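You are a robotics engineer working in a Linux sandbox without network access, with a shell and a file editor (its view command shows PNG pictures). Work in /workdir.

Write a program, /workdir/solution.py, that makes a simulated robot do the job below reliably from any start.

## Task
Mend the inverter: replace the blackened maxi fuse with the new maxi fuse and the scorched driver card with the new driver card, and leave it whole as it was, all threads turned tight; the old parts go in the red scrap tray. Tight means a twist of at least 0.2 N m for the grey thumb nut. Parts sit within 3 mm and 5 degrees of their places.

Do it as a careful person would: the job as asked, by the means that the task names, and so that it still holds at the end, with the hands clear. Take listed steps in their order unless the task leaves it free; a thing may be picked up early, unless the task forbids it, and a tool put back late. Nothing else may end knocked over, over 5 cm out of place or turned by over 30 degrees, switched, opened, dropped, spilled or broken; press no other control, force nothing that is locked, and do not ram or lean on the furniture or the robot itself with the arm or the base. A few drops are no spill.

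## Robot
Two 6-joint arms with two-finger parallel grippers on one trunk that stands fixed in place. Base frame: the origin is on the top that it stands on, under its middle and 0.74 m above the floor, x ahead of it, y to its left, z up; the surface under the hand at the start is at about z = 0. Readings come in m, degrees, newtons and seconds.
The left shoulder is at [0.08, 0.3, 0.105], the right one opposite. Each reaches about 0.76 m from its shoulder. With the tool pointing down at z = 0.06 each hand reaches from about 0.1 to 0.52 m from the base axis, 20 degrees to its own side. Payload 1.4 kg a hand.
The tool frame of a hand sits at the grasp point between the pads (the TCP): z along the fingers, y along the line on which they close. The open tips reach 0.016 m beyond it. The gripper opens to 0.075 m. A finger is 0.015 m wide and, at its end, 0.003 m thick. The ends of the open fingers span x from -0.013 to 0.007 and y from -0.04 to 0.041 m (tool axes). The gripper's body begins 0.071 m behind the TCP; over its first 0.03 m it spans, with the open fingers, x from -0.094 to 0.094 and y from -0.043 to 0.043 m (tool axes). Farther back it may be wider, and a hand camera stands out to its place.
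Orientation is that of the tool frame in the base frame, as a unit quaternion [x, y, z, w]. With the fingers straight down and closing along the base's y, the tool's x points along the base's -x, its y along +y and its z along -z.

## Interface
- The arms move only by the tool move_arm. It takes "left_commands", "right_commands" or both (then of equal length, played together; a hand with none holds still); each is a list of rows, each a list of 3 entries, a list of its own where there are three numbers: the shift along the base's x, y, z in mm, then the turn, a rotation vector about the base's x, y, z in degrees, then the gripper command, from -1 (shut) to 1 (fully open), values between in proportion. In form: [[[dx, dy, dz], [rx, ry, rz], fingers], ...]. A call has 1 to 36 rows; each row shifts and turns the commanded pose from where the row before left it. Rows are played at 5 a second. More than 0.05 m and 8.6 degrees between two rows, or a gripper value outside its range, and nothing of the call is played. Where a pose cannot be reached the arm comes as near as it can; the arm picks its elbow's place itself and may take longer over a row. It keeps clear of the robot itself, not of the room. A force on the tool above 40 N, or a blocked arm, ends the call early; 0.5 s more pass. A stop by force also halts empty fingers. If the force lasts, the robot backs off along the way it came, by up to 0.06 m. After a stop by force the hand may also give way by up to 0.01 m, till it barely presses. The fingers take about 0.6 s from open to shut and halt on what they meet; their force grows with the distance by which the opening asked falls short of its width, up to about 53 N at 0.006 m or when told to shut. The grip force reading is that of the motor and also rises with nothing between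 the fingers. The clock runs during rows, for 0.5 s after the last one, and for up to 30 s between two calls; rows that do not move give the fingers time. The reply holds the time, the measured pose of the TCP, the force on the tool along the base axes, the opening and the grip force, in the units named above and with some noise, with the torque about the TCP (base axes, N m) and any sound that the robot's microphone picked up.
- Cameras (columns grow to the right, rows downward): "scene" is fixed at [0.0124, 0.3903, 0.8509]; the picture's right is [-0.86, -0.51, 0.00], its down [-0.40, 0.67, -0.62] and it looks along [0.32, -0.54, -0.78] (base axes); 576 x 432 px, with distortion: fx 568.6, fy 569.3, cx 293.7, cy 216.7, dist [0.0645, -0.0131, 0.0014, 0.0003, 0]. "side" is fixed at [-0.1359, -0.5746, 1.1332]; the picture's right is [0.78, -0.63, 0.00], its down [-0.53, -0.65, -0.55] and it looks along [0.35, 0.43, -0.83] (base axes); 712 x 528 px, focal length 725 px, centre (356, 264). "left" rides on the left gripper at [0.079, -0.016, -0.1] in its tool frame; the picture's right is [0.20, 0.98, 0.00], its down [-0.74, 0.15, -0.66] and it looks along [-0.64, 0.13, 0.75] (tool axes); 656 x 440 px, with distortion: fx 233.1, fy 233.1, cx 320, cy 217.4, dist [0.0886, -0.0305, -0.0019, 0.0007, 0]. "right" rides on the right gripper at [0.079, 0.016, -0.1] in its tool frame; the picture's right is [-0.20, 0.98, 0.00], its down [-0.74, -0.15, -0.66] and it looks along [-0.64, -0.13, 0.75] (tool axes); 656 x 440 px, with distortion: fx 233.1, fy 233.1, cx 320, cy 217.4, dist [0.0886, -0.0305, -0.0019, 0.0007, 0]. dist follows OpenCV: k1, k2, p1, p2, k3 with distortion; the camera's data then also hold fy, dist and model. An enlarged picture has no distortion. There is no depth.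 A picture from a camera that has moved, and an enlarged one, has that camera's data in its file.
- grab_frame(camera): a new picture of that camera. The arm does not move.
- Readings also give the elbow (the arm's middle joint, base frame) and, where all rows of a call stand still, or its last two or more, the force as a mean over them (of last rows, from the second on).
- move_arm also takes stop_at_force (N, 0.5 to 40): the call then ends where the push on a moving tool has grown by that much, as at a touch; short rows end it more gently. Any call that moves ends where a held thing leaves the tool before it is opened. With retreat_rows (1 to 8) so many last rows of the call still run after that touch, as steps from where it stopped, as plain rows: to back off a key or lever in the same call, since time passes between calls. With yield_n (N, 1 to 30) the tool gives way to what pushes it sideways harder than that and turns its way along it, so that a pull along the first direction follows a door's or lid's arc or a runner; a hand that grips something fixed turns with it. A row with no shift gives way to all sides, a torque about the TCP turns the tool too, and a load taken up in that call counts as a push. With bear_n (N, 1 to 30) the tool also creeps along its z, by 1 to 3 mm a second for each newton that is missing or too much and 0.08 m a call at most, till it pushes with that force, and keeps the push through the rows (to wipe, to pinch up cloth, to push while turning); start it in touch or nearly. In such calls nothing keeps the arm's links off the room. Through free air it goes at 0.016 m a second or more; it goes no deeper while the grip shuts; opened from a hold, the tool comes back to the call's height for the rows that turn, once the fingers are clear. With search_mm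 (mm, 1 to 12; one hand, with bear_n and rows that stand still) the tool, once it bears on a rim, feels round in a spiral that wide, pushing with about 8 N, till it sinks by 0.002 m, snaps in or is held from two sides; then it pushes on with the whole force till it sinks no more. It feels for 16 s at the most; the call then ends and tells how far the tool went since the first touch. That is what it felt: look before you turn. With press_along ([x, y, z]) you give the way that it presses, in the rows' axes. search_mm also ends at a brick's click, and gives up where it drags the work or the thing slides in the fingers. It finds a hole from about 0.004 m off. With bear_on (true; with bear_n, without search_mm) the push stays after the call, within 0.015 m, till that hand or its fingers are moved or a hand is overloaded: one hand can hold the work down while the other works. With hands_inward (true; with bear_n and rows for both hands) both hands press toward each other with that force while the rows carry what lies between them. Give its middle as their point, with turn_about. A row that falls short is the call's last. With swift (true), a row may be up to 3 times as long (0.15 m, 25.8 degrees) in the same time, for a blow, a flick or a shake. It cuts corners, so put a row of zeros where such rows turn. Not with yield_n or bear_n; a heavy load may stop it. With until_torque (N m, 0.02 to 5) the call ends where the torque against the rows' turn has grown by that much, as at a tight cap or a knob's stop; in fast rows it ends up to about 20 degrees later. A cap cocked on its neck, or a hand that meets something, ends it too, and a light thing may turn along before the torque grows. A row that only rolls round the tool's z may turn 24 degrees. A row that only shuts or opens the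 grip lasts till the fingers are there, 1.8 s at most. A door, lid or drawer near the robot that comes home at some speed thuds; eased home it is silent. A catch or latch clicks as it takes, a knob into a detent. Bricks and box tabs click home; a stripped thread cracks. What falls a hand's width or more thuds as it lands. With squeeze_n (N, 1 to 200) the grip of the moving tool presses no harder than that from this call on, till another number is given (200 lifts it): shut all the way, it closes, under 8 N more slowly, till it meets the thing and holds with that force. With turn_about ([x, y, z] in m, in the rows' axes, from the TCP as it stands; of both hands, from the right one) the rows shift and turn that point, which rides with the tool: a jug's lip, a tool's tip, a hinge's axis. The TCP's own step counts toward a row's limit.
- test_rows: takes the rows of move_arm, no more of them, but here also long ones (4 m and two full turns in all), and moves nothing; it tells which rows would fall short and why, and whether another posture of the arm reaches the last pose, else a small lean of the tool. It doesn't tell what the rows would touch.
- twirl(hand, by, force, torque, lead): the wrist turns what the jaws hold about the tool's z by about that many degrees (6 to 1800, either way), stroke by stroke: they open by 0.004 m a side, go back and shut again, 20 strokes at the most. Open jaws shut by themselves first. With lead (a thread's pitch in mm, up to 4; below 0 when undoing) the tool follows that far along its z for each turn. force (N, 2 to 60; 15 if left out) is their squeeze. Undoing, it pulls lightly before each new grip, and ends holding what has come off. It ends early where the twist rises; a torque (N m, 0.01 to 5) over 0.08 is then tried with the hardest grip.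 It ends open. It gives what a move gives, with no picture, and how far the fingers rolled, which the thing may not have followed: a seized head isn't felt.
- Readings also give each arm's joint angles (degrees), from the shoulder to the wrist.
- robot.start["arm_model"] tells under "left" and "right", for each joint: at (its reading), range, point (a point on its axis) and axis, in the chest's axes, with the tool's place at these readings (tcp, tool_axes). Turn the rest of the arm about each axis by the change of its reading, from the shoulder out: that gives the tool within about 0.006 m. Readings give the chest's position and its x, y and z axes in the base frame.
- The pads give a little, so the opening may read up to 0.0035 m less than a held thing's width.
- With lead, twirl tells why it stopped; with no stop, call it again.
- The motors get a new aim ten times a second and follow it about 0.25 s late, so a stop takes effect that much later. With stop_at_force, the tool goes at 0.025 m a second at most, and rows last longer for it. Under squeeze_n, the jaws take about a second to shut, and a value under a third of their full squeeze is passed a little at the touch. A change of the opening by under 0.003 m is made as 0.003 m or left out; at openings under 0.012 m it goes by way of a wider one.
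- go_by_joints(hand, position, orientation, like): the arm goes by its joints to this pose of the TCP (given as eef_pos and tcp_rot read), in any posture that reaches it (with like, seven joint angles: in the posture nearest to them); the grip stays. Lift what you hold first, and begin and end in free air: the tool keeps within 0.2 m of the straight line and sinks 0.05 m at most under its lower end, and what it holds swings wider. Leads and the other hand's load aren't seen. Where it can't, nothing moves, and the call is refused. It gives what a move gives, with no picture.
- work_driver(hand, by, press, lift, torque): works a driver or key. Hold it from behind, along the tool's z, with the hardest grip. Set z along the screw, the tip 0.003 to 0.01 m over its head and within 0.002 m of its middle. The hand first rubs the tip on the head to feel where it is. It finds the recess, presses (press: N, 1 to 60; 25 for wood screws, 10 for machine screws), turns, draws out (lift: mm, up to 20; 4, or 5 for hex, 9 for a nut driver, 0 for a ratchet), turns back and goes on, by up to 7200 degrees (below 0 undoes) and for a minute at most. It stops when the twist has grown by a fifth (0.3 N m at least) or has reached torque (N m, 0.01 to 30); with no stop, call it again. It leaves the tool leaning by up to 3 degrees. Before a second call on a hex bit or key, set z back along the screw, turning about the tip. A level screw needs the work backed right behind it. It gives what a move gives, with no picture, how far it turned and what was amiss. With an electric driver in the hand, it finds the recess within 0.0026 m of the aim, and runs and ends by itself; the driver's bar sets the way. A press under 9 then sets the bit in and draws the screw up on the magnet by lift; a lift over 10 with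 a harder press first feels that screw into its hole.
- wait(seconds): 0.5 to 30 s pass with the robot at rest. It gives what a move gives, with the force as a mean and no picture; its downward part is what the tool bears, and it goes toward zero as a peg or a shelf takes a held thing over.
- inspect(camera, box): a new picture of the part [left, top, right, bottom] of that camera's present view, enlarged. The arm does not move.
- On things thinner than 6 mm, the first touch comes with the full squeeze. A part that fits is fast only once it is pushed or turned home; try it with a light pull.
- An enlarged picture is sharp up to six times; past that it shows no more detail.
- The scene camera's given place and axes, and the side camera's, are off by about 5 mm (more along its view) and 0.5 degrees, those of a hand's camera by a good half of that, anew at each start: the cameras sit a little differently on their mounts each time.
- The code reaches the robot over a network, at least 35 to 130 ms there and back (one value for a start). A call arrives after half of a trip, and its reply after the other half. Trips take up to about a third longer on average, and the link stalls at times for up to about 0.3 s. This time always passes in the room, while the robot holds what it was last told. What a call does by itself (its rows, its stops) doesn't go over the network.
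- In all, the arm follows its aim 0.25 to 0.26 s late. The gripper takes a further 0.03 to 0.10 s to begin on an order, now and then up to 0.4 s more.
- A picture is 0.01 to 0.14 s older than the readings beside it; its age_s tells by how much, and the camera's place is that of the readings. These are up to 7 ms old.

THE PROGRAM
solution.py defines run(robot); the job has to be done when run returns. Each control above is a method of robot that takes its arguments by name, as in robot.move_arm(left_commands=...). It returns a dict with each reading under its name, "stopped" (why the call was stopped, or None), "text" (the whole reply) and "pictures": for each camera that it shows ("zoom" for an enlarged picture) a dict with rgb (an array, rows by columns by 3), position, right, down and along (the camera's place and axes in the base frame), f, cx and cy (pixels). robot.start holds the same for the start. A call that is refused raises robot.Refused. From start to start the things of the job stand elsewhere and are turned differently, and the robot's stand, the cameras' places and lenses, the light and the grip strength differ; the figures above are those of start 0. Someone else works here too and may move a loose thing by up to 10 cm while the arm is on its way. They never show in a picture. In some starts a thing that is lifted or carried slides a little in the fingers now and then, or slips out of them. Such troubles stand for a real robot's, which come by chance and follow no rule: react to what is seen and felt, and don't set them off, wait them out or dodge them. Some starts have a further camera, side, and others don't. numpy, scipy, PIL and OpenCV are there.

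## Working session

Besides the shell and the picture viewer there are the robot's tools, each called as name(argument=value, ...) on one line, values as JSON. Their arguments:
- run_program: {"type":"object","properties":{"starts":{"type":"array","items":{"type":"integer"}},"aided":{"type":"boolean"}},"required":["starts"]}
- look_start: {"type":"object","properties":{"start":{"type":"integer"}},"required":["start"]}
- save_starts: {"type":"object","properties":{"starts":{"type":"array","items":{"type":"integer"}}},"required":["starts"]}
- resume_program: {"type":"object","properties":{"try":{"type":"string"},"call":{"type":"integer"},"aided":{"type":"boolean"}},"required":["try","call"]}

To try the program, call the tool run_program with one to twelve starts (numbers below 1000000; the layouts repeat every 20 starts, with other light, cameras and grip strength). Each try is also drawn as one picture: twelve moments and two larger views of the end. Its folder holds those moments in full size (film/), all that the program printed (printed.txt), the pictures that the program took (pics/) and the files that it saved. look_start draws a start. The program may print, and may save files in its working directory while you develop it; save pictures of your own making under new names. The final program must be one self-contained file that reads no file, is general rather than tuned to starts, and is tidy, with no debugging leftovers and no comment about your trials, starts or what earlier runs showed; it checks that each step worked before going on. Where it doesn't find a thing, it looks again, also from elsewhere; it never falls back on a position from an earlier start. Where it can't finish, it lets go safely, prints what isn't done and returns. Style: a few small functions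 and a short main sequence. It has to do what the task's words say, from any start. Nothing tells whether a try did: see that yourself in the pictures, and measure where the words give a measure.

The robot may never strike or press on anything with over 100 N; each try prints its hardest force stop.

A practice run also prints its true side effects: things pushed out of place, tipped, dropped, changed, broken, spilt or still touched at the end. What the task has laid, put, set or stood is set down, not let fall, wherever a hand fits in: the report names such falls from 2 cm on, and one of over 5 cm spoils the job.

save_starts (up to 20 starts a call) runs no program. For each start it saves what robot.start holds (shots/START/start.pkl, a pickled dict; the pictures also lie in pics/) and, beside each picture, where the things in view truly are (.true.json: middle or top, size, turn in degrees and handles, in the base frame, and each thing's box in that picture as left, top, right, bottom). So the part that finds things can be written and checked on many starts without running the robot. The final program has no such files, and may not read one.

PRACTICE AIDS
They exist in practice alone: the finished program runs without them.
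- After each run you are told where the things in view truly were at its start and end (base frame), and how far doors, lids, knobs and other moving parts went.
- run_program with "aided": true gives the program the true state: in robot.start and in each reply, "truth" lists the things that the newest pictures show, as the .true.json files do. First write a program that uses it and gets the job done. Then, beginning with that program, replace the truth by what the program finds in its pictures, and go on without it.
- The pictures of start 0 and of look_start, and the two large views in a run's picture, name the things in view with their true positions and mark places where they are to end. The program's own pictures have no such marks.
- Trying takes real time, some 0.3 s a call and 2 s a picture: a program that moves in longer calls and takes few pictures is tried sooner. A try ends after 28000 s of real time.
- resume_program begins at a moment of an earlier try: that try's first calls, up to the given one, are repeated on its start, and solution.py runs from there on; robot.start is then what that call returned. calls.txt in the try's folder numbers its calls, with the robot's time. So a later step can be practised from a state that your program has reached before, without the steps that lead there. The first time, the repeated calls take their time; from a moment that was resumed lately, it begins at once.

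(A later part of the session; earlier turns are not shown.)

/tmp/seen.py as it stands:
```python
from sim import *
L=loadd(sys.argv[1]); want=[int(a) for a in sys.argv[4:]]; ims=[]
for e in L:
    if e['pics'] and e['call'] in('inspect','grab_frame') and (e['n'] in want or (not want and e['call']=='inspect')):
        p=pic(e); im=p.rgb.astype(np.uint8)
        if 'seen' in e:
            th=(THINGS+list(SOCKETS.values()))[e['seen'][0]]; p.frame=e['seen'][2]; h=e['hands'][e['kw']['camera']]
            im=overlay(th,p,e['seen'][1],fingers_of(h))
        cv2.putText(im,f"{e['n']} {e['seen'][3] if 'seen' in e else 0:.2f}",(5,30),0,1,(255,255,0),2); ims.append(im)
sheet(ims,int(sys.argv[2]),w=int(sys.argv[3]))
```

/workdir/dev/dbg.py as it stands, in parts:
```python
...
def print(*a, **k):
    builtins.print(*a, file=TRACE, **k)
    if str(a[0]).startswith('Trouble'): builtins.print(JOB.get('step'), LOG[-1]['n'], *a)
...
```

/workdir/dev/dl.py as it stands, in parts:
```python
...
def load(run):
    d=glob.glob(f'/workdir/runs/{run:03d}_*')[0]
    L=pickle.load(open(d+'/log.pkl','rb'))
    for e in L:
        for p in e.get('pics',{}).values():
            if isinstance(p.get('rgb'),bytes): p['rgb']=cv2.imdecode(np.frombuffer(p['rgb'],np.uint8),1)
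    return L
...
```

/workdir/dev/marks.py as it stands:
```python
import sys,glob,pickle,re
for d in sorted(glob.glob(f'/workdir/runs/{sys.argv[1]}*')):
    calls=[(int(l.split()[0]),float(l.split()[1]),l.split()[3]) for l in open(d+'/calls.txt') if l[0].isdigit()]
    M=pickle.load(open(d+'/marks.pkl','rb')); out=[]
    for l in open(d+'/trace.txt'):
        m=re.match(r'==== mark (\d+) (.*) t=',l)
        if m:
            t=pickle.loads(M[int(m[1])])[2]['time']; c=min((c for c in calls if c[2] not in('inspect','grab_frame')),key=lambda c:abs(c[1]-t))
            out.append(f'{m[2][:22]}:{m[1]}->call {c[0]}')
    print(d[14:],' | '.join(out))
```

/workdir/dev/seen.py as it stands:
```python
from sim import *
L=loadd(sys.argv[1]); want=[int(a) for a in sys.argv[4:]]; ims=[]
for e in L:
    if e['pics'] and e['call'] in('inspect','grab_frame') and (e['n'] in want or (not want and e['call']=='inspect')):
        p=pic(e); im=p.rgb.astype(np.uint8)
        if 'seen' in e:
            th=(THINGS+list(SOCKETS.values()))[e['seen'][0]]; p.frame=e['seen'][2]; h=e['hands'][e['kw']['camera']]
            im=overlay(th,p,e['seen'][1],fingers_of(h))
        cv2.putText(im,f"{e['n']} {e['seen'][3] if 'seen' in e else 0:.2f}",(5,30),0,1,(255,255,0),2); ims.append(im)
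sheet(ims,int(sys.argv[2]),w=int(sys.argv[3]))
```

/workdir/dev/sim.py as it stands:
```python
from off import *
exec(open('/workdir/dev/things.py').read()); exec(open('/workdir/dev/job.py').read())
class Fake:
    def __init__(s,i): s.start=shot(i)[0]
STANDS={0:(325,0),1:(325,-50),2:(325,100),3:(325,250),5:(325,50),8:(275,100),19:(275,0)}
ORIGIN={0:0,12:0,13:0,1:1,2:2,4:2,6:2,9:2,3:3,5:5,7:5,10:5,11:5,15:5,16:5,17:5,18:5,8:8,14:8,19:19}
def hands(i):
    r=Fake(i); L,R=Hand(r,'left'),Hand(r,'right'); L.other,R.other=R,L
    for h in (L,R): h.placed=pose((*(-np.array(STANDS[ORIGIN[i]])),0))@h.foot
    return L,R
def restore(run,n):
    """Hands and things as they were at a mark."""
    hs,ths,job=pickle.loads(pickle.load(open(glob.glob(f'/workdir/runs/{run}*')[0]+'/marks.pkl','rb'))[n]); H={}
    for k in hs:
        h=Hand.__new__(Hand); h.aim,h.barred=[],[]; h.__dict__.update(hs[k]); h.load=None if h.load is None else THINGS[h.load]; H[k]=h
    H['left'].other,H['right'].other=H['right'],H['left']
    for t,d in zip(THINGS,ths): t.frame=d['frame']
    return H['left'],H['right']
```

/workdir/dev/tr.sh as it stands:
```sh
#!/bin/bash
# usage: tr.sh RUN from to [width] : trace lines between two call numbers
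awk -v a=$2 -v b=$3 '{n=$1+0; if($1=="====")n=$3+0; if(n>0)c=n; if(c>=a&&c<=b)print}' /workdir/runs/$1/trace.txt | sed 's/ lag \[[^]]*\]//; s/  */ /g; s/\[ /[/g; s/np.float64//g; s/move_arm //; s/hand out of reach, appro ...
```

```bash
cd /workdir && ls runs/029_start41 runs/029_start41/film && python3 dev/marks.py 029
```

```text
runs/029_start41:
calls.txt
film
film.png
log.pkl
marks.pkl
pics
printed.txt
solution.py
trace.txt

runs/029_start41/film:
00_0s.png
01_27s.png
02_56s.png
03_90s.png
04_134s.png
05_190s.png
06_240s.png
07_334s.png
08_460s.png
09_570s.png
10_637s.png
11_705s.png
029_start40 step 0 find the board:0->call 3 | step 1 look round:24->call 23 | step 2 take a nut off:42->call 40 | step 3 take a nut off:113->call 113 | step 4 take a nut off:214->call 214 | step 5 take a nut off:287->call 287 | step 6 take the cover :388->call 388 | step 7 take the guard :414->call 414 | step 8 scrap the old f:435->call 435 | discard:473->call 473 | step 9 fit the new fus:493->call 491 | hand_over:528->call 528 | plug:552->call 552 | step 10 scrap the old :577->call 577 | discard:608->call 608 | step 11 fit the new ca:623->call 621 | hand_over:653->call 653 | plug:677->call 677 | step 12 put the guard :700->call 700 | step 13 put the cover :740->call 740 | step 14 screw a nut on:770->call 770
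029_start41 step 0 find the board:0->call 3 | step 1 look round:24->call 23 | step 2 take a nut off:44->call 42 | step 3 take a nut off:118->call 118 | step 4 take a nut off:194->call 194 | step 5 take a nut off:271->call 271 | step 6 take the cover :339->call 339
029_start42 step 0 find the board:0->call 3 | step 1 look round:24->call 23 | step 2 take a nut off:43->call 41 | step 3 take a nut off:118->call 118 | step 4 take a nut off:187->call 187 | step 5 take a nut off:255->call 255 | step 6 take the cover :353->call 353 | step 7 take the guard :375->call 375 | step 8 scrap the old f:395->call 395 | discard:427->call 427 | step 9 fit the new fus:444->call 442 | hand_over:493->call 493 | plug:524->call 524 | step 10 scrap the old :546->call 546 | discard:575->call 575 | step 11 fit the new ca:589->call 587 | hand_over:597->call 597 | plug:624->call 624 | step 12 put the guard :704->call 704 | step 13 put the cover :730->call 730 | step 14 screw a nut on:758->call 758 | start_thread:912->call 910 | tighten:927->call 925 | step 15 screw a nut on:991->call 989 | start_thread:1000->call 998 | tighten:1019->call 1017 | step 16 screw a nut on:1090->call 1088 | start_thread:1104->call 1102 | tighten:1126->call 1124 | step 17 screw a nut on:1202->call 1200 | start_thread:1211->call 1209 | tighten:1232->call 1230 | end:1295->call 1293
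029_start43 step 0 find the board:0->call 3 | step 1 look round:24->call 23 | step 2 take a nut off:43->call 41 | step 3 take a nut off:119->call 119 | step 4 take a nut off:192->call 192 | step 5 take a nut off:261->call 261 | step 6 take the cover :335->call 335 | step 7 take the guard :356->call 356 | step 8 scrap the old f:376->call 376 | discard:409->call 409 | step 9 fit the new fus:426->call 424 | hand_over:459->call 459 | plug:485->call 485 | plug:621->call 621 | plug:753->call 753 | plug:873->call 873
029_start44 step 0 find the board:0->call 3
029_start48 step 0 find the board:0->call 3 | step 1 look round:24->call 23 | step 2 take a nut off:44->call 42 | step 3 take a nut off:136->call 136 | step 4 take a nut off:232->call 232 | step 5 take a nut off:353->call 353
029_start49 step 0 find the board:0->call 3 | step 1 look round:24->call 23 | step 2 take a nut off:42->call 40 | step 3 take a nut off:118->call 118 | step 4 take a nut off:197->call 197 | step 5 take a nut off:282->call 282 | step 6 take the cover :375->call 375
029_start50 step 0 find the board:0->call 3 | step 1 look round:24->call 23 | step 2 take a nut off:74->call 72 | step 3 take a nut off:147->call 147 | step 4 take a nut off:220->call 220 | step 5 take a nut off:303->call 303 | step 6 take the cover :396->call 396 | step 7 take the guard :420->call 420 | step 8 scrap the old f:439->call 439 | discard:471->call 471 | step 9 fit the new fus:489->call 487 | hand_over:573->call 573 | plug:600->call 600 | step 10 scrap the old :625->call 625 | discard:646->call 646 | step 11 fit the new ca:661->call 659 | hand_over:689->call 689 | plug:718->call 718 | step 12 put the guard :740->call 740 | step 13 put the cover :768->call 768 | step 14 screw a nut on:794->call 794 | start_thread:803->call 803 |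 tighten:820->call 820 | step 15 screw a nut on:904->call 904 | start_thread:939->call 939 | tighten:961->call 961 | step 16 screw a nut on:1055->call 1055
```

```bash
cd /workdir && export PYTHONPATH=$PYTHONPATH:/workdir/dev && cat > dev/tt.py <<'EOF'
import sys,glob,pickle,numpy as np
# usage: tt.py RUN name from to : truth of a thing in world mm
d=glob.glob(f'/workdir/runs/{sys.argv[1]}*')[0]; L=pickle.load(open(d+'/log.pkl','rb')); M=pickle.load(open(d+'/marks.pkl','rb'))
o=pickle.loads(M[max(M)])[2].get('origin',np.zeros(3)); last=None
for e in L:
    if int(sys.argv[3])<=e['n']<=int(sys.argv[4]):
        s=[(t['name'][-14:],np.round(1000*np.array(t.get('centre',t.get('top')))-o,0).astype(int).tolist(),round(t['yaw']),t.get('tilt')) for t in e.get('truth',[]) if sys.argv[2] in t['name']]
        if s and s!=last: print(e['n'],e['call'],*s); last=s
EOF
python3 dev/tt.py 029_start41 cover 340 400; python3 - <<'EOF'
import pickle
L=pickle.load(open('/workdir/runs/029_start41/log.pkl','rb'))
for e in L:
    if e['n'] in (355,356,357): print(e['n'],e['call'],e['text'][:900].replace('\n',' | '))
EOF
cat runs/029_start41/printed.txt | tail -20
```

```text
340 move_arm ('inverter cover', [0, 0, 67], -90, 0)
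355 move_arm time: 570.2 | left_eef_pos: [0.3209, -0.0575, 0.179] | left_tcp_rot: [0.69, 0.692, -0.144, 0.158] | left_wrist_force: [0.8, -0.6, 0.8] | left_ft_torque: [0.05, 0.01, 0.06] | left_width: 0.0 | left_finger_force: 45.0 | left_joint angles: [51.9, 30.5, 0.0, 53.5, 75.5, 76.0, -35.5] | left_elbow: [0.1549, 0.1789, 0.3321] | right_eef_pos: [0.1073, -0.489, 0.1506] | right_tcp_rot: [0.558, 0.824, -0.076, 0.067] | right_wrist_force: [1.3, 0.1, -0.5] | right_ft_torque: [-0.01, 0.01, 0.01] | right_width: 0.0427 | right_finger_force: 0.1 | right_joint angles: [-73.0, -17.6, 0.0, 112.7, 73.4, 92.0, -5.0] | right_elbow: [0.043, -0.2429, 0.3571] | left joints allow a turn about the tool's z of: [80.0, -160.0] | chest position: [0.0002, -0.0, 0.1049] | chest axes: [[1.0, 0.0, 0.0], [0.0, 1.0, 0.0], [0.0, 0.0, 1.0]] | stopped in row 15 (left hand): the held thing left the tool; the commanded pose is now the measured one
356 go_by_joints time: 571.0 | left_eef_pos: [0.3206, -0.0576, 0.179] | left_tcp_rot: [0.69, 0.691, -0.144, 0.158] | left_wrist_force: [0.4, -0.5, -0.5] | left_ft_torque: [-0.03, 0.01, 0.06] | left_width: 0.0 | left_finger_force: 45.7 | left_joint angles: [51.9, 30.5, 0.0, 53.5, 75.5, 76.0, -35.5] | left_elbow: [0.1549, 0.1791, 0.333] | right_eef_pos: [0.1073, -0.489, 0.1506] | right_tcp_rot: [0.558, 0.824, -0.077, 0.067] | right_wrist_force: [0.1, 0.3, 0.7] | right_ft_torque: [0.01, -0.02, -0.04] | right_width: 0.0427 | right_finger_force: 0.1 | right_joint angles: [-73.0, -17.6, 0.0, 112.7, 73.4, 92.0, -5.0] | right_elbow: [0.043, -0.2429, 0.3571] | chest position: [0.0002, -0.0, 0.1049] | chest axes: [[1.0, 0.0, 0.0], [0.0, 1.0, 0.0], [0.0, 0.0, 1.0]]
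357 go_by_joints time: 571.7 | left_eef_pos: [0.3205, -0.0577, 0.179] | left_tcp_rot: [0.69, 0.691, -0.144, 0.158] | left_wrist_force: [1.4, -0.3, -0.2] | left_ft_torque: [0.01, 0.0, 0.02] | left_width: 0.0 | left_finger_force: 45.7 | left_joint angles: [51.9, 30.5, 0.0, 53.5, 75.5, 76.0, -35.5] | left_elbow: [0.1549, 0.1791, 0.333] | right_eef_pos: [0.1073, -0.489, 0.1506] | right_tcp_rot: [0.558, 0.824, -0.077, 0.067] | right_wrist_force: [1.0, -0.1, -0.6] | right_ft_torque: [0.01, 0.04, -0.02] | right_width: 0.0427 | right_finger_force: 0.3 | right_joint angles: [-73.0, -17.6, 0.0, 112.7, 73.4, 92.0, -5.0] | right_elbow: [0.043, -0.2429, 0.3571] | chest position: [0.0002, -0.0, 0.1049] | chest axes: [[1.0, 0.0, 0.0], [0.0, 1.0, 0.0], [0.0, 0.0, 1.0]]
6 356 Trouble: the left arm was stopped on its way.
6 363 Trouble: the cover has slipped from the fingers.
6 457 Trouble: the cover is not to be seen.
6 492 Trouble: the left arm was stopped on its way.
FAILED step 6 call 495 Failed('gave up')
```

View /workdir/runs/029_start41/film.png

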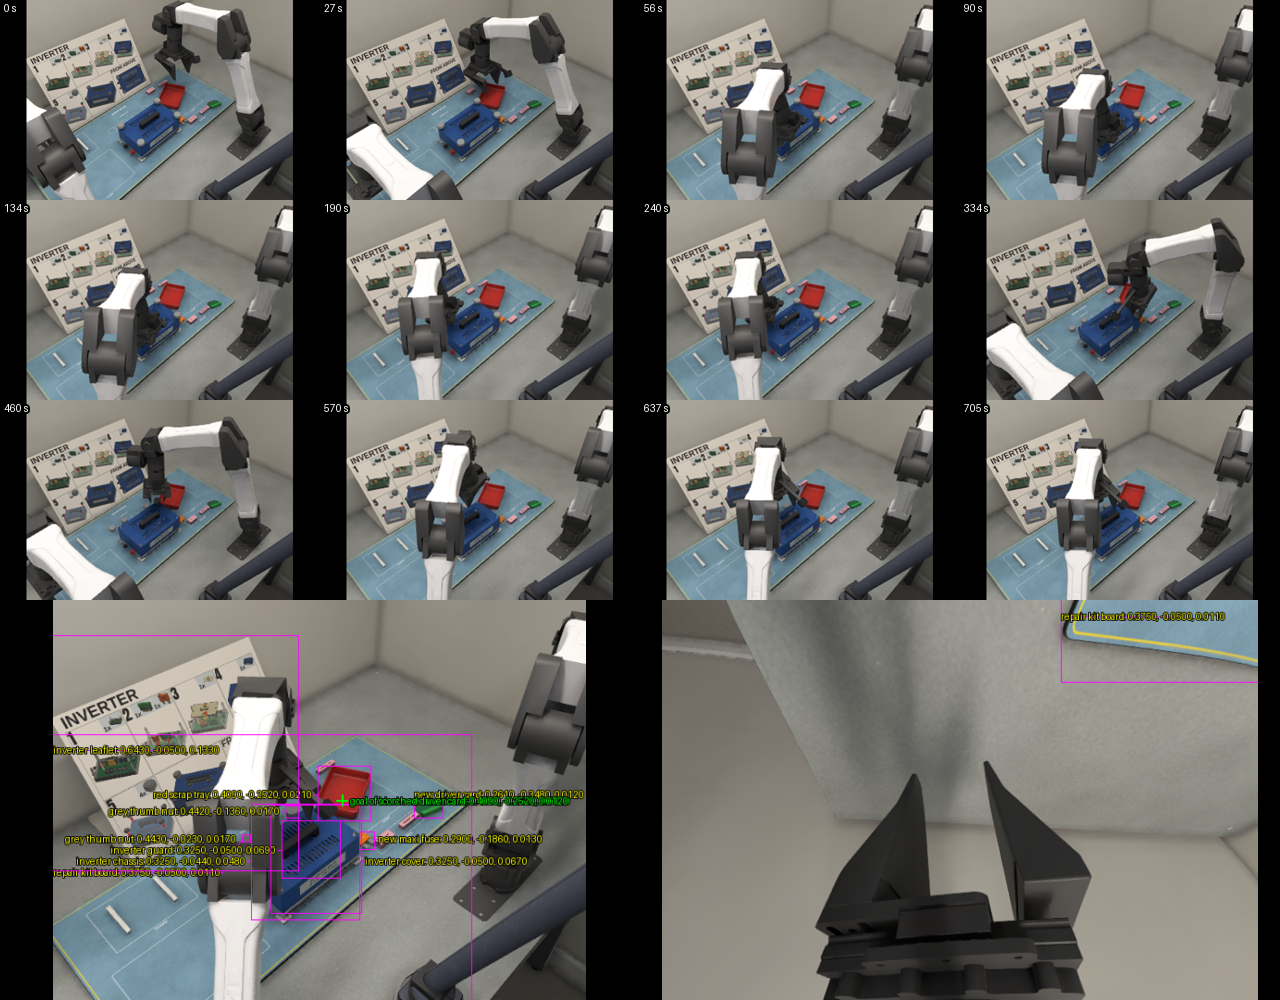

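```bash
cd /workdir && export PYTHONPATH=$PYTHONPATH:/workdir/dev && python3 dev/tt.py 029_start43 chassis 300 900 | head -20; dev/tr.sh 029_start43 376 412 190 | head -60
```

```text
300 move_arm ('verter chassis', [0, 6, 48], -90, 0)
403 move_arm ('verter chassis', [0, 7, 48], -90, 0)
517 move_arm ('verter chassis', [2, 6, 50], -90, 3)
519 move_arm ('verter chassis', [1, 6, 50], -89, 3)
520 move_arm ('verter chassis', [0, 6, 49], -89, 2)
521 move_arm ('verter chassis', [2, 5, 53], -89, 6)
522 move_arm ('verter chassis', [2, 5, 55], -89, 7)
526 move_arm ('verter chassis', [0, 5, 52], -89, 4)
527 move_arm ('verter chassis', [-2, 6, 49], -89, 2)
534 move_arm ('verter chassis', [2, 6, 54], -89, 6)
536 move_arm ('verter chassis', [1, 4, 55], -88, 6)
537 move_arm ('verter chassis', [1, 4, 55], -88, 7)
540 move_arm ('verter chassis', [1, 4, 56], -89, 6)
541 move_arm ('verter chassis', [2, 4, 56], -89, 6)
543 move_arm ('verter chassis', [-1, 5, 52], -88, 4)
544 move_arm ('verter chassis', [-3, 5, 49], -88, 2)
551 move_arm ('verter chassis', [2, 5, 54], -89, 6)
553 move_arm ('verter chassis', [2, 5, 55], -89, 6)
555 move_arm ('verter chassis', [2, 5, 55], -89, 7)
560 move_arm ('verter chassis', [0, 6, 51], -89, 4)
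376 glide l p[149.6 252.8 142.8] e[12.8 5.4 4.8][1.6 -3.2 -0. ] F [-6.8 -2.4 -5. ] w 30.8 0.1
==== mark 376 step 8 scrap the old fuse t=631
377 travel l p[-192.2 286.3 149.9] e[-2.8 1.3 -0.1][-0.6 0.4 -0.3] F [0.9 3.9 2.9] w 30.8 0.0
chose gap 22.7 cost 0.5 26 yaw 90 pitch 50 [-51. -92.1 78.1] 
378 travel r p[-55.4 -159.9 138.3] e[-4.4 2.3 0.3][0.4 0. 0.5] F [-4.9 -8.7 -4.7] w 26.0 0.1
379 fix r 61 [-1.2 3. 0.5 -0.2 -0.7 -0.9]
380 glide r p[-51.6 -93.9 117. ] e[-0.6 -1.8 -6. ][-1. 0.6 -0. ] F [3.6 5.8 0.9] w 26.0 0.2
381 fix r 116 [-0.4 7.9 -3.7 0. -0.1 0.1]
382 glide r p[-51.3 -93.7 111. ] e[-0.3 -1.6 0.9][-0.3 -0.1 0.1] F [-0.2 1.2 3.6] w 26.0 0.1
387 settle True r p[-50.6 -92.1 110.5] e[0.4 0. 0.4][-0.1 -0.1 0.2] F [3.9 5. 1.4] w 26.0 0.3
388 glide r p[-52.3 -93.4 76.9] e[-1.3 -1.3 -1.2][-0.4 0.2 0.2] F [1.4 0.4 2.7] w 26.0 0.2
392 settle True r p[-50.8 -91.4 78.8] e[0.2 0.7 0.6][-0.1 0.1 -0.1] F [-1.8 -1.9 -1.5] w 26.0 0.0
393 jaws 0 r p[-51.4 -91.1 79.5] F [-1.3 -2. 0.5] w 9.5 55.4
394 travel l p[-25. 100.8 137.6] e[-1.5 -0.8 -0.4][0. 0.1 -0.2] F [3.6 2.1 2.5] w 24.0 0.2
395 fix l 154 [-0.9 -0.5 -1. 0. 0.1 -0.1]
396 glide l p[-24. 31.4 123.4] e[-0.5 -0.3 0.4][0. -0.2 -0.3] F [1.9 1.6 2.9] w 24.0 0.1
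397 fix l 140 [0.4 -0.4 -0.4 -0.1 0.1 -0.2]
398 glide l p[-23.9 31.9 88.1] e[-0.4 0.2 0.3][0.1 -0.3 0. ] F [-1.1 -0.1 2.8] w 24.0 0.1
398 settle True l p[-23.9 31.9 88.1] e[-0.4 0.2 0.3][0.1 -0.3 0. ] F [-1.1 -0.1 2.8] w 24.0 0.1
399 glide l p[-23.8 31.9 56.5] e[-0.3 0.2 0.6][0.1 -0.1 -0. ] F [-0.5 -1.1 2.3] w 24.0 0.2
399 settle True l p[-23.8 31.9 56.5] e[-0.3 0.2 0.6][0.1 -0.1 -0. ] F [-0.5 -1.1 2.3] w 24.0 0.2
400 jaws 0 l p[-24.8 31.8 56.2] F [-2. -1. 3.8] w 7.9 56.4
401 push [0 17 -20] r p[-54.8 -91. 74.4] F [0.7 -15.8 22.8] w 9.5 56.1
402 push [0. -0.5 19. ] l p[-22.9 31.9 59.8] F [1.5 1.7 -15.2] w 7.9 55.9
403 !! heard: pop
403 push [0. -0.6 23. ] l p[3. 30. 96.] F [1.7 1.4 -0.6] w 7.9 55.8
405 jaws 26 r p[-54.5 -90.1 78.4] F [0.2 -0.1 1.1] w 26.4 0.1
406 glide l p[1.6 30.1 101.5] e[-1.4 0.2 -3.5][0.3 -0.1 -0.2] F [1. 1.2 -3.9] w 7.9 55.7
407 glide r p[-53.4 -117.5 95.3] e[0.7 3.2 -8.9][-0.6 0.2 0.2] F [3.9 6.6 -0.6] w 26.4 0.0
409 travel r p[-49.3 -544.3 148.3] e[3.1 0.8 -1.7][0. 0.2 0.3] F [3.8 1. 3. ] w 26.4 0.0
==== mark 409 discard t=682
chose gap 20.0 cost 5.6 75 yaw 3 pitch 0 [43.8 -175.1 138. ] 
411 travel l p[41.3 -175.4 136.6] e[-2.4 -0.3 -1.4][0.1 -0. -1. ] F [-7.6 5.2 -4.3] w 7.9 56.3
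412 fix l 216 [0.3 1. 1.1 -0.3 -0.3 -0.2]
```

```bash
cd /workdir && export PYTHONPATH=$PYTHONPATH:/workdir/dev && dev/tr.sh 029_start43 456 545 200 | grep -v "^[0-9]* push" | head -70
```

```text
456 settle True r p[-91.3 -419.4 38.5] e[-0.1 0.3 0. ][-0.2 -0.3 0.6] F [-0.5 0.8 -2.9] w 42.7 0.0
457 glide r p[-93.6 -420.2 22.1] e[-2.3 -0.5 1.6][-0.6 0.8 0. ] F [1.2 -1.3 5.7] w 42.9 0.3
458 jaws 0 r p[-94.6 -420.4 21.4] F [-0.5 0.4 5.2] w 27.7 56.0
459 glide r p[-93.2 -420.1 50.4] e[1.5 0.2 -1. ][0.1 0. -0.2] F [-0.6 1. -4.1] w 27.7 56.2
==== mark 459 hand_over t=758
462 travel r p[-144.2 -295.9 117.7] e[-0.9 -1.2 -2.3][-0.8 0.8 -0.1] F [0.2 -0.8 3.1] w 27.7 55.8
463 seen new fuse 0.80 [-148.2 -268.1 118.4 -44.2 -49.4 -71.9] change [-3.2 0.9 0.3] [-1. 0.8 -1.7]
chose gap 8.0 cost 0.0 19.96 yaw -168 pitch 7 [-143.5 -263.5 120.3] (12,)
466 travel l p[-151.9 -211.5 148.1] e[-1. -0.3 -0.9][0.3 0.1 -0.1] F [-1.4 0.5 2.9] w 20.2 0.1
467 glide l p[-152.1 -211.1 151. ] e[-1.2 0.1 2. ][-0.3 -0.4 -0.2] F [-1.3 -3.4 3.5] w 20.2 0.1
468 seen new fuse 0.89 [-149. -268. 111.1 -40.8 -50.2 -72.5] change [-0.4 0.2 -7.5] [1.9 -2.2 1.2]
469 glide l p[-148.8 -241.5 125.3] e[-0.1 -0.2 -1.1][0.6 0.1 0.2] F [3. 0.2 3.2] w 20.2 0.0
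470 seen new fuse 0.86 [-150.4 -268.6 113. -41.4 -50.4 -72.1] change [-1.5 -0.6 2. ] [-0.6 0.3 0.1]
471 glide l p[-148.1 -251. 121.9] e[0.3 -0.7 -1.2][0.5 -0.3 0.1] F [1.4 1.9 3.7] w 20.2 0.0
472 seen new fuse 0.75 [-150.7 -268.8 112.7 -41.7 -50.5 -72.1] change [-0.3 -0.2 -0.3] [-0.2 0.1 -0.1]
476 settle True l p[-149. -250.3 122.1] e[-0.3 0.1 -0.6][0.4 -0.4 0.5] F [-0.2 1.7 -1. ] w 20.2 0.0
477 glide l p[-145.1 -262.8 114. ] e[1.1 1.3 -0.9][0.3 -0.1 0.3] F [0.2 4.8 -1.4] w 20.2 0.2
478 seen new fuse 0.69 [-151.6 -270.4 112.4 -42.1 -50.5 -72.6] change [-0.9 -1.6 -0.3] [-0.2 -0. -0.6]
480 settle True l p[-146.9 -266.4 114.4] e[0.2 -0.6 -0.2][0.6 0.2 0.4] F [-0.1 3.6 -3.1] w 20.2 0.1
481 jaws 0 l p[-147. -266.2 113.8] F [-1.6 4.5 -0.2] w 7.9 56.0
482 jaws 46 r p[-145.8 -296. 115.7] F [0.5 -1.3 2.4] w 45.8 0.0
483 glide r p[-136.2 -340.5 132.5] e[1.1 -0.1 -4.7][-0.3 -0.1 0.1] F [-4.8 1.7 -2. ] w 45.8 0.1
485 travel r p[-52.7 -545.5 147.7] e[-0.3 -0.4 -2.3][0.3 0.3 0.2] F [-4.5 -0.3 -4.1] w 45.8 0.0
==== mark 485 plug t=798
488 travel l p[-23.6 35.6 88.4] e[0.4 0.3 0.8][0.1 -0.2 0.3] F [-0.6 -0.2 2.4] w 7.9 55.6
489 fix l 138 [-0.2 -0.1 -1.1 0.1 0.1 -0.1]
490 seen new fuse 0.76 [-23.6 31.2 87.1 -1.4 0.1 0.4] change [-0.5 0.6 1.2] [-1.6 0.2 0. ]
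491 glide l p[-22.6 34.9 77.8] e[1. 0.6 1.7][0.1 -0.1 -0. ] F [0.2 0.8 2.3] w 7.9 55.8
492 seen socket 0.54 [-24.3 28.6 32.1 0. -0.1 0. ] change [-0.8 -1.4 -0.6] [0. -0.1 0. ]
499 settle False l p[-24.5 32.1 75. ] e[-0.1 -0.8 -0.5][0.1 0.2 0.1] F [1.3 1.6 -1.7] w 7.9 55.7
500 glide l p[-22.6 32.3 70.1] e[1.8 -0.5 1.6][-0. -0.5 0.1] F [1.9 -1.2 5.2] w 7.9 56.0
500 at [1.8 -0.5 14.2 -0. -0.5 0.1] [[-21.0, 28.0, 50.0, -89.0, 1]] l p[-22.6 32.3 70.1] F [1.9 -1.2 5.2] w 7.9 56.0
501 in [0.8 -1. 13. -0.2 -0.3 0. ] [[-21.0, 28.0, 50.0, -89.0, 1]] l p[-23.7 31.8 68.9] F [-1.4 0. 8.2] w 7.9 55.7
502 in [0.5 -1. 12.4 -0.2 -0.3 0. ] [[-21.0, 28.0, 50.0, -89.0, 1]] l p[-23.9 31.9 68.3] F [0.2 0.4 13.4] w 7.9 56.0
504 seen new fuse 0.77 [-22.3 28. 68.1 -0.8 -0.8 0.1] change [-0.1 0.5 0.8] [-0.6 -0.1 0. ]
505 glide l p[-29.1 36.7 71.6] e[-5.4 1.5 -5.8][0.3 1. 0.2] F [-5.3 -0.1 -3.1] w 7.9 55.8
506 seen socket 0.75 [-23.9 27.3 31.3 -0. -0.5 0.2] change [0.4 -1.3 -0.8] [-0. -0.3 0.2]
509 settle True l p[-24.1 32.4 76.1] e[0.3 -0.2 0.2][-0.1 -0.4 0.1] F [0.5 -1.1 -1.8] w 7.9 56.1
510 glide l p[-24.6 33.6 69.1] e[-0.2 1. 0.2][-0. 0. 0.4] F [-1.6 -0.8 4.5] w 7.9 56.2
510 at [-0.1 1. 12.7 -0. 0. 0.4] [[-23.0, 30.0, 49.0, -89.0, 2]] l p[-24.6 33.6 69.1] F [-1.6 -0.8 4.5] w 7.9 56.2
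511 in [-1.5 0.9 9.3 -0. 0.5 0.1] [[-24.0, 30.0, 46.0, -89.0, 2]] l p[-25.9 33.5 65.7] F [0.5 -0.1 5.4] w 7.9 56.2
512 in [-1.3 0.4 5.4 -0.2 0.7 -0.2] [[-24.0, 30.0, 42.0, -90.0, 2]] l p[-25.6 33.1 61.7] F [1.1 -1.9 12.2] w 7.9 56.1
513 !! heard: snap
513 in [-2.1 0.5 0. -0.2 0.8 -0.3] [[-24.0, 30.0, 38.0, -90.0, 2]] l p[-26.3 33.1 56.4] F [-1. -0.9 16.2] w 7.9 56.1
514 in [-3.4 0.7 -2.8 -0.2 1.2 -0.5] [[-24.0, 30.0, 38.0, -90.0, 2]] l p[-27.6 33.3 53.6] F [-0.9 -0.7 23.6] w 7.9 56.2
516 seen new fuse 0.62 [-25.1 29.2 55.9 -0.3 -0. -0.2] change [-0.2 1.5 1.9] [-0.1 -0.1 0.1]
517 glide l p[-24.7 33.5 63.2] e[-1.3 -0.2 -12.2][-0.2 0.2 -0.1] F [-0.6 -1.2 -12.8] w 7.9 56.5
518 seen socket 0.23 [-24.5 25.8 31.4 0. -0.3 -0.3] change [-0.6 -1.5 0.1] [0. 0.2 -0.5]
525 settle False l p[-25.2 33.4 71.2] e[-1.1 0.4 -2.8][-0.4 0. 0.8] F [4.7 -4.7 -12.2] w 7.9 56.0
526 glide l p[-25.8 32.8 65.2] e[-1.8 -0.2 -1.8][-0.3 0.6 0.5] F [0.1 0.1 -5. ] w 7.9 56.2
526 at [-1.6 1.8 10.8 -0.3 0.7 0.5] [[-26.0, 28.0, 44.0, -89.0, 2]] l p[-25.8 32.8 65.2] F [0.1 0.1 -5. ] w 7.9 56.2
527 in [-3. 1.4 6.6 -0.4 0.9 0.4] [[-26.0, 28.0, 41.0, -89.0, 2]] l p[-27.1 32.4 61. ] F [-0.4 0.4 0.7] w 7.9 56.2
528 in [-3.7 0.8 5.9 -0.5 1. 0.4] [[-26.0, 28.0, 41.0, -89.0, 2]] l p[-27.8 31.9 60.3] F [1.6 -0.5 8.8] w 7.9 55.4
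529 in [-3.9 0.4 4.7 -0.6 1. 0.4] [[-26.0, 28.0, 40.0, -89.0, 2]] l p[-28. 31.5 59.1] F [1.8 1.3 14. ] w 7.9 56.1
530 in [-4.2 0.2 4.1 -0.7 1. 0.4] [[-26.0, 28.0, 40.0, -89.0, 2]] l p[-28.3 31.2 58.4] F [1.5 1.2 19.9] w 7.9 55.7
531 in [-5.6 0.3 2.3 -0.7 1.3 0.3] [[-26.0, 28.0, 40.0, -89.0, 2]] l p[-29.7 31.3 56.6] F [-0.3 1.8 23.2] w 7.9 56.2
533 seen new fuse 0.64 [-26.9 27.6 58.5 -0.7 0.5 0.6] change [-0. -0.1 -0.1] [-0.1 0.2 0.1]
534 glide l p[-25.1 33.4 69.4] e[-1.7 -0.4 -6. ][-0.3 0.4 0.5] F [1.2 -2.2 -14.2] w 7.9 56.1
535 seen socket 0.07 [-25.2 27.4 31.3 -0. -0.4 0.5] change [-1.3 0.1 0.1] [-0. 0.1 0.3]
542 settle False l p[-24.5 29.6 72.3] e[-0.5 0.5 -1.7][0.4 0.3 -0.4] F [5.7 2.5 -10.7] w 7.9 55.8
543 glide l p[-27. 30.8 66.1] e[-2.9 1.6 -0.9][0.4 0.5 0.3] F [4.2 -0.8 -5.4] w 7.9 56.0
543 at [-2.8 -0.3 11.6 0.5 0.5 0.3] [[-27.0, 27.0, 44.0, -89.0, 3]] l p[-27. 30.8 66.1] F [4.2 -0.8 -5.4] w 7.9 56.0
544 in [-5.1 -0.5 6.7 0.4 1.1 0.3] [[-28.0, 27.0, 41.0, -89.0, 3]] l p[-29.2 30.6 61.2] F [0. -0.6 0.3] w 7.9 56.4
545 in [-5. -0.7 5.8 0.3 1.1 0.3] [[-28.0, 27.0, 41.0, -89.0, 3]] l p[-29.1 30.4 60.3] F [1.6 -0.7 8.7] w 7.9 55.5
```

```bash
cd /workdir && export PYTHONPATH=$PYTHONPATH:/workdir/dev && python3 dev/seen.py 029_start43 3 520 $(grep -E "^(4[6-9][0-9]|5[0-3][0-9]) seen" runs/029_start43/trace.txt | cut -d' ' -f1 | head -12)
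```

```text
(no output)
```

```bash
cd /workdir && for r in runs/029_*; do echo $r $(grep -h "!!" $r/trace.txt | sed 's/ !! move_arm//; s/the commanded pose is now the measured one//; s/hand out of reach, approached as far as the arm can/OOR/' | cut -c1-110 | tr '\n' ';' | cut -c1-1500); done
```

```text
runs/029_start40 468 heard: pop;570 heard: snap;603 heard: pop;693 heard: snap;
runs/029_start41 355 stopped in row 15 (left hand): the held thing left the tool; ;491 stopped in row 4 (left hand): the force on the tool passed its limit at 40 N (the readings are from after ;
runs/029_start42 422 heard: pop;462 right OOR: row 9 (row 9: the arm would meet the robot's body; short by 0.003 m and 11.0 degrees);539 heard: snap;570 heard: pop;697 heard: snap;845 stopped in row 6 (left hand): the arm was blocked (hand on the other arm); ;
runs/029_start43 403 heard: pop;513 heard: snap;624 heard: pop;
runs/029_start44
runs/029_start48
runs/029_start49
runs/029_start50 466 heard: pop;535 right OOR: row 1 (row 1: the arm would meet the robot's body; short by 0.005 m and 1.0 degrees);539 right OOR: row 2 (row 2: the arm would meet the robot's body; short by 0.012 m and 0.0 degrees);641 heard: pop;733 heard: snap;1098 right OOR: row 15 (row 15: the arm would meet the other arm; short by 0.01 m and 3.0 degrees);1143 right OOR: row 16 (row 16: the arm would meet the other arm; short by 0.031 m and 8.0 degrees);1208 right OOR: row 3 (row 3: the arm would meet the other arm; short by 0.001 m and 12.0 degrees);1296 right OOR: row 3 (row 3: the arm would meet the other arm; short by 0.001 m and 10.0 degrees);
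```

```bash
cd /workdir && export PYTHONPATH=$PYTHONPATH:/workdir/dev && python3 dev/tt.py 029_start48 nut 353 540 | cut -c1-200 | head -30; dev/tr.sh 029_start48 353 460 150 | grep -v "jaws 44" | head -60
```

```text
353 move_arm ('grey thumb nut', [122, 82, 17], 98, 0) ('grey thumb nut', [118, 30, 17], -143, 0) ('grey thumb nut', [117, -109, 17], 124, 0) ('grey thumb nut', [51, -86, 88], -90, 0)
367 move_arm ('grey thumb nut', [122, 82, 17], 98, 0) ('grey thumb nut', [118, 30, 17], -143, 0) ('grey thumb nut', [117, -109, 17], 124, 0) ('grey thumb nut', [51, -86, 89], 129, 0)
377 move_arm ('grey thumb nut', [122, 82, 17], 98, 0) ('grey thumb nut', [118, 30, 17], -143, 0) ('grey thumb nut', [117, -109, 17], 124, 0) ('grey thumb nut', [51, -86, 89], -12, 0)
387 move_arm ('grey thumb nut', [122, 82, 17], 98, 0) ('grey thumb nut', [118, 30, 17], -143, 0) ('grey thumb nut', [117, -109, 17], 124, 0) ('grey thumb nut', [51, -86, 90], -152, 0)
393 move_arm ('grey thumb nut', [122, 82, 17], 98, 0) ('grey thumb nut', [118, 30, 17], -143, 0) ('grey thumb nut', [117, -109, 17], 124, 0) ('grey thumb nut', [51, -86, 91], 68, 0)
400 move_arm ('grey thumb nut', [122, 82, 17], 98, 0) ('grey thumb nut', [118, 30, 17], -143, 0) ('grey thumb nut', [117, -109, 17], 124, 0) ('grey thumb nut', [51, -86, 91], -72, 0)
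406 move_arm ('grey thumb nut', [122, 82, 17], 98, 0) ('grey thumb nut', [118, 30, 17], -143, 0) ('grey thumb nut', [117, -109, 17], 124, 0) ('grey thumb nut', [51, -86, 92], 147, 0)
415 move_arm ('grey thumb nut', [122, 82, 17], 98, 0) ('grey thumb nut', [118, 30, 17], -143, 0) ('grey thumb nut', [117, -109, 17], 124, 0) ('grey thumb nut', [51, -86, 92], 7, 0)
425 move_arm ('grey thumb nut', [122, 82, 17], 98, 0) ('grey thumb nut', [118, 30, 17], -143, 0) ('grey thumb nut', [117, -109, 17], 124, 0) ('grey thumb nut', [51, -86, 92], 8, 0)
426 move_arm ('grey thumb nut', [122, 82, 17], 98, 0) ('grey thumb nut', [118, 30, 17], -143, 0) ('grey thumb nut', [117, -109, 17], 124, 0) ('grey thumb nut', [51, -86, 93], -132, 0)
436 move_arm ('grey thumb nut', [122, 82, 17], 98, 0) ('grey thumb nut', [118, 30, 17], -143, 0) ('grey thumb nut', [117, -109, 17], 124, 0) ('grey thumb nut', [51, -86, 94], 89, 0)
446 move_arm ('grey thumb nut', [122, 82, 17], 98, 0) ('grey thumb nut', [118, 30, 17], -143, 0) ('grey thumb nut', [117, -109, 17], 124, 0) ('grey thumb nut', [55, -87, 97], -51, 2)
447 move_arm ('grey thumb nut', [122, 82, 17], 98, 0) ('grey thumb nut', [118, 30, 17], -143, 0) ('grey thumb nut', [117, -109, 17], 124, 0) ('grey thumb nut', [56, -87, 99], -51, 2)
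448 move_arm ('grey thumb nut', [122, 82, 17], 98, 0) ('grey thumb nut', [118, 30, 17], -143, 0) ('grey thumb nut', [117, -109, 17], 124, 0) ('grey thumb nut', [55, -86, 97], -51, 2)
449 move_arm ('grey thumb nut', [122, 82, 17], 98, 0) ('grey thumb nut', [118, 30, 17], -143, 0) ('grey thumb nut', [117, -109, 17], 124, 0) ('grey thumb nut', [71, -84, 83], -135, 95)
450 move_arm ('grey thumb nut', [122, 82, 17], 98, 0) ('grey thumb nut', [118, 30, 17], -143, 0) ('grey thumb nut', [117, -109, 17], 124, 0) ('grey thumb nut', [94, -93, 22], -89, 136)
353 glide l p[116.7 -109.9 140.3] e[4.9 -3.2 2.3][-1.5 -1.4 0.2] F [-6.2 7.2 -4.3] w 42.9 0.1
==== mark 353 step 5 take a nut off t=544
354 travel l p[49.1 -84.8 141.9] e[-0.5 -0.3 2.1][0.1 -0.2 -0.1] F [6.4 -5. 2.6] w 42.9 0.0
355 fix l 128 [-0.6 0.5 3. -0.5 0.1 0. ]
357 fix l 64 [0.9 -1.1 -0.3 0.3 0.4 0. ]
358 glide l p[52.9 -82.9 122.5] e[0. 2.3 -1.2][-0.2 -0.2 0.2] F [-2.6 2.6 -2. ] w 42.9 0.1
363 settle True l p[52.5 -85.1 123.2] e[-0.4 0. -0.6][-0.4 -0.3 -0.3] F [-6.4 5.6 -4.1] w 42.9 0.1
364 glide l p[52.9 -85.3 96.7] e[0. -0.1 -3. ][-0.3 -0.2 -0.2] F [0.1 -0.7 3.5] w 42.9 0.0
365 settle True l p[52.9 -85.5 98.3] e[0. -0.4 -1.4][-0.6 -0.5 -0.2] F [5.5 -5. 3. ] w 42.9 0.0
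366 jaws 21 l p[53.4 -86. 98.4] F [7.3 -7.1 2.9] w 25.2 33.6
375 settle True l p[52.6 -85. 98.7] e[-0.3 0.2 -1.7][-0.5 -1. -0.2] F [0.2 0.6 -2.8] w 44.1 0.1
376 jaws 21 l p[53.1 -86. 98.3] F [-0.7 1.7 -0.2] w 24.9 33.2
385 settle True l p[53.6 -83.9 100.9] e[0.7 1.3 -0. ][-0.3 -0.6 -0.1] F [-0.3 -0.4 -2.3] w 44.1 0.1
386 jaws 21 l p[54.7 -85.1 100.9] F [0.3 -1.5 0.2] w 24.9 33.6
391 settle True l p[52.9 -85. 100.9] e[0. 0.2 -0.6][-0.2 -0.6 -0.2] F [-0.7 1.5 -1.1] w 44.1 0.0
392 jaws 21 l p[53.4 -85.9 101.1] F [0.9 0.5 0.4] w 25.2 32.6
398 settle True l p[52.7 -85.1 101.8] e[-0.2 0.1 -0.4][-0.3 -0.7 -0.5] F [-1.5 3.7 -3.4] w 44.1 0.0
399 jaws 21 l p[52.9 -86.4 102.2] F [0.3 -0.1 -0.4] w 25.2 32.8
404 settle True l p[51.7 -84.1 102.3] e[-1.2 1. -0.5][-0. -0.4 -0.3] F [-5.7 5.2 -2.7] w 44.1 0.0
405 jaws 21 l p[52.7 -85.9 101.9] F [-3.2 4.8 0.8] w 24.9 32.7
413 settle True l p[52.1 -85. 103.4] e[-0.8 0.2 -0. ][-0.7 -0.8 -0.8] F [0.1 -1.4 -1.8] w 44.1 0.0
414 jaws 21 l p[52.8 -85.6 103.9] F [-1.2 -0.1 -0.4] w 24.9 34.0
424 settle False l p[52.6 -84.7 103. ] e[-0.3 0.5 -1.1][-0.3 -0.5 -0.5] F [-0.9 1.4 -1.5] w 43.8 0.1
425 jaws 21 l p[53.4 -85.5 103. ] F [-0.9 0.9 0.1] w 24.9 33.4
434 settle True l p[53. -84.9 103.4] e[0.1 0.2 -1.3][-0.4 -0.8 -0.5] F [2.6 -1.6 -0.3] w 44.1 0.0
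435 jaws 21 l p[53.7 -85.8 103.4] F [3.1 -2.1 -0.5] w 24.9 33.8
437 push [0. 0. 6.] l p[48.9 -87.8 104.4] F [2.8 -5.2 -0.5] w 24.9 33.3
444 settle True l p[52.2 -84.8 103.9] e[-0.7 0.3 -1.3][0.1 -0.3 -0.2] F [0.9 0.5 -1.8] w 44.1 0.1
445 jaws 21 l p[52.8 -85.7 104.2] F [0.8 0.6 -0.3] w 24.9 33.3
447 push [0. 0. 6.] l p[53. -87.7 109. ] F [-0.4 -0.5 -3.3] w 24.9 33.4
453 settle True l p[53.9 -84.1 105.4] e[1. 1.1 -0.5][-0.1 -0.4 -0. ] F [-3.2 1.5 -3.6] w 44.1 0.1
454 jaws 21 l p[54.1 -84.3 105.5] F [0.1 -1. -1.5] w 21.0 0.0
456 push [0. 0. 6.] l p[52. -87.7 112.5] F [1.5 -1.3 -1.1] w 21.0 0.1
```

```bash
cd /workdir && export PYTHONPATH=$PYTHONPATH:/workdir/dev && python3 dev/tt.py 029_start49 nut 282 380 | sed "s/('grey thumb nut', //g" | cut -c1-200 | head -30; python3 dev/tt.py 029_start49 chassis 282 380 | head; dev/tr.sh 029_start49 340 380 150 | grep -v "jaws 44" | head -60
```

```text
282 move_arm [116, 84, 17], -109, 0) [151, 112, 17], -115, 0) [117, -107, 17], -99, 0) [51, -86, 88], -90, 0)
292 move_arm [116, 84, 17], -109, 0) [151, 112, 17], -115, 0) [117, -107, 17], -99, 0) [51, -86, 89], 101, 0)
293 move_arm [116, 84, 17], -109, 0) [151, 112, 17], -115, 0) [117, -107, 17], -99, 0) [51, -86, 89], 102, 0)
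298 move_arm [116, 84, 17], -109, 0) [151, 112, 17], -115, 0) [117, -107, 17], -99, 0) [51, -86, 89], -68, 0)
299 move_arm [116, 84, 17], -109, 0) [151, 112, 17], -115, 0) [117, -107, 17], -99, 0) [51, -86, 89], -67, 0)
304 move_arm [116, 84, 17], -109, 0) [151, 112, 17], -115, 0) [117, -107, 17], -99, 0) [51, -86, 90], 125, 0)
310 move_arm [116, 84, 17], -109, 0) [151, 112, 17], -115, 0) [117, -107, 17], -99, 0) [51, -86, 90], -44, 0)
316 move_arm [116, 84, 17], -109, 0) [151, 112, 17], -115, 0) [117, -107, 17], -99, 0) [51, -86, 91], 149, 0)
322 move_arm [116, 84, 17], -109, 0) [151, 112, 17], -115, 0) [117, -107, 17], -99, 0) [51, -86, 91], -20, 0)
323 move_arm [116, 84, 17], -109, 0) [151, 112, 17], -115, 0) [117, -107, 17], -99, 0) [51, -86, 91], -19, 0)
332 move_arm [116, 84, 17], -109, 0) [151, 112, 17], -115, 0) [117, -107, 17], -99, 0) [51, -86, 92], 173, 0)
338 move_arm [116, 84, 17], -109, 0) [151, 112, 17], -115, 0) [117, -107, 17], -99, 0) [51, -86, 92], 4, 0)
349 move_arm [116, 84, 17], -109, 0) [151, 112, 17], -115, 0) [117, -107, 17], -99, 0) [51, -86, 93], -164, 0)
350 move_arm [116, 84, 17], -109, 0) [151, 112, 17], -115, 0) [117, -107, 17], -99, 0) [51, -86, 93], -163, 0)
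356 move_arm [116, 84, 17], -109, 0) [151, 112, 17], -115, 0) [117, -107, 17], -99, 0) [51, -86, 93], 29, 0)
357 move_arm [116, 84, 17], -109, 0) [151, 112, 17], -115, 0) [117, -107, 17], -99, 0) [51, -84, 98], 29, 1)
358 move_arm [116, 84, 17], -109, 0) [151, 112, 17], -115, 0) [117, -107, 17], -99, 0) [51, -85, 97], 29, 1)
360 move_arm [116, 84, 17], -109, 0) [151, 112, 17], -115, 0) [117, -107, 17], -99, 0) [51, -84, 99], 29, 2)
361 move_arm [116, 84, 17], -109, 0) [151, 112, 17], -115, 0) [117, -107, 17], -99, 0) [50, -83, 101], 29, 2)
362 move_arm [116, 84, 17], -109, 0) [151, 112, 17], -115, 0) [117, -107, 17], -99, 0) [141, -18, 145], -49, 19)
363 move_arm [116, 84, 17], -109, 0) [151, 112, 17], -115, 0) [118, -106, 17], -98, 8) [182, -1, 92], -52, 8)
366 move_arm [116, 84, 17], -109, 0) [151, 112, 17], -115, 0) [118, -106, 17], -98, 8) [182, -1, 92], -53, 8)
367 move_arm [116, 84, 17], -109, 0) [151, 112, 17], -115, 0) [117, -106, 17], -98, 8) [182, -1, 92], -53, 8)
368 move_arm [116, 84, 17], -109, 0) [151, 112, 17], -115, 0) [117, -106, 17], -98, 8) [181, -2, 92], -52, 8)
370 move_arm [116, 84, 17], -109, 0) [151, 112, 17], -115, 0) [117, -107, 17], -98, 8) [181, -2, 92], -52, 8)
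372 move_arm [116, 84, 17], -109, 0) [151, 112, 17], -115, 0) [117, -107, 17], -98, 8) [181, -2, 92], -53, 8)
373 move_arm [116, 84, 17], -109, 0) [151, 112, 17], -115, 0) [117, -108, 17], -98, 9) [181, -2, 92], -52, 8)
374 move_arm [116, 84, 17], -109, 0) [151, 112, 17], -115, 0) [116, -108, 17], -99, 10) [181, -2, 92], -52, 8)
375 move_arm [116, 84, 17], -109, 0) [151, 112, 17], -115, 0) [116, -108, 17], -100, 9) [166, -5, 107], -52, 5)
376 move_arm [116, 84, 17], -109, 0) [151, 112, 17], -115, 0) [116, -109, 17], -100, 8) [167, -4, 107], -52, 5)
282 move_arm ('verter chassis', [0, 7, 48], -90, 0)
357 move_arm ('verter chassis', [0, 8, 49], -90, 1)
358 move_arm ('verter chassis', [0, 7, 49], -90, 1)
360 move_arm ('verter chassis', [-1, 8, 50], -90, 2)
361 move_arm ('verter chassis', [-1, 8, 51], -90, 2)
362 move_arm ('verter chassis', [53, 1, 71], -47, 19)
363 move_arm ('verter chassis', [72, 7, 57], -36, 8)
368 move_arm ('verter chassis', [71, 7, 57], -36, 8)
375 move_arm ('verter chassis', [64, 5, 54], -36, 5)
376 move_arm ('verter chassis', [65, 6, 54], -35, 5)
347 settle False l p[53.1 -85.6 106.3] e[0.5 -0.9 2.3][0.4 0.4 -0.5] F [-2.1 1.8 0.3] w 44.0 0.1
348 jaws 21 l p[52.7 -85.3 106. ] F [2.3 -2. 4.7] w 24.8 30.6
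354 settle True l p[53.2 -85.4 105. ] e[0.6 -0.8 0.4][0.6 0.7 -0.7] F [-0.1 -1.4 -0.3] w 43.8 0.1
355 jaws 21 l p[53.2 -85. 104.8] F [4.3 -5.2 1.5] w 25.0 30.2
357 push [0. 0. 6.] l p[47. -86.1 110. ] F [-8.2 7.9 -14.2] w 25.0 30.8
359 jaws 20 l p[47.2 -86.1 108.4] F [-6.4 5.2 -6. ] w 24.8 50.2
360 glide l p[48.3 -85.1 112.6] e[1.1 1. -25.4][2.8 3.2 0.2] F [7.5 -7.2 -5.5] w 24.8 49.8
chose gap 6.2 cost 4.6 46 yaw -24 pitch 15 [116.1 28.8 27.7] (array([118., 28., 25.]),)
363 travel l p[174.1 1. 97.6] e[58. -27.9 54.1][-9.7 -15.2 -0.2] F [6.4 -3. 13. ] w 24.8 50.0
364 fix l 2 [-1.1 0.2 -0.2 -0. -0. 0.1]
365 seen nut 0.37 [174.1 2.2 93.9 -6.8 -19.8 -23.7] change [-2.3 2.3 -1.9] [-0.9 -2.6 0.1]
372 settle False l p[173.8 1. 96.3] e[54.7 -25.1 52.1][-7. -15.8 -0.6] F [4.2 0.2 15.7] w 25.2 51.2
373 glide l p[172.4 1.4 93. ] e[53.3 -24.7 67.7][-7.4 -16.4 0.1] F [1.9 0. 21.8] w 25.2 50.7
374 jaws 43 l p[172.1 4.4 91.1] F [1. 2.2 21.9] w 43.0 0.0
375 glide l p[166.5 4.7 126.1] e[-5.7 0.3 -11.9][0.5 2.3 -0.3] F [-7.5 2.5 -2.8] w 43.2 0.0
==== mark 375 step 6 take the cover off t=616
chose gap 6.0 cost 0.2 36 yaw -90 pitch 10 [0. 0. 104.] (16,)
378 travel l p[-1.7 2.2 134.6] e[-1.7 2.2 0.6][0.5 0.6 -0.6] F [5.2 -4.1 3. ] w 36.2 0.1
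379 fix l 103 [-1. -0.1 -0.3 0. 0.3 -0.4]
380 seen cover 0.04 [0.6 -1.2 102.7 -2. -1.5 0.3] change [1.6 -2.5 -1.3] [-2. -1.5 0.3]
chose gap 20.0 cost 6.4 75 yaw 3 pitch 1 [0. 0. 158.] 
```

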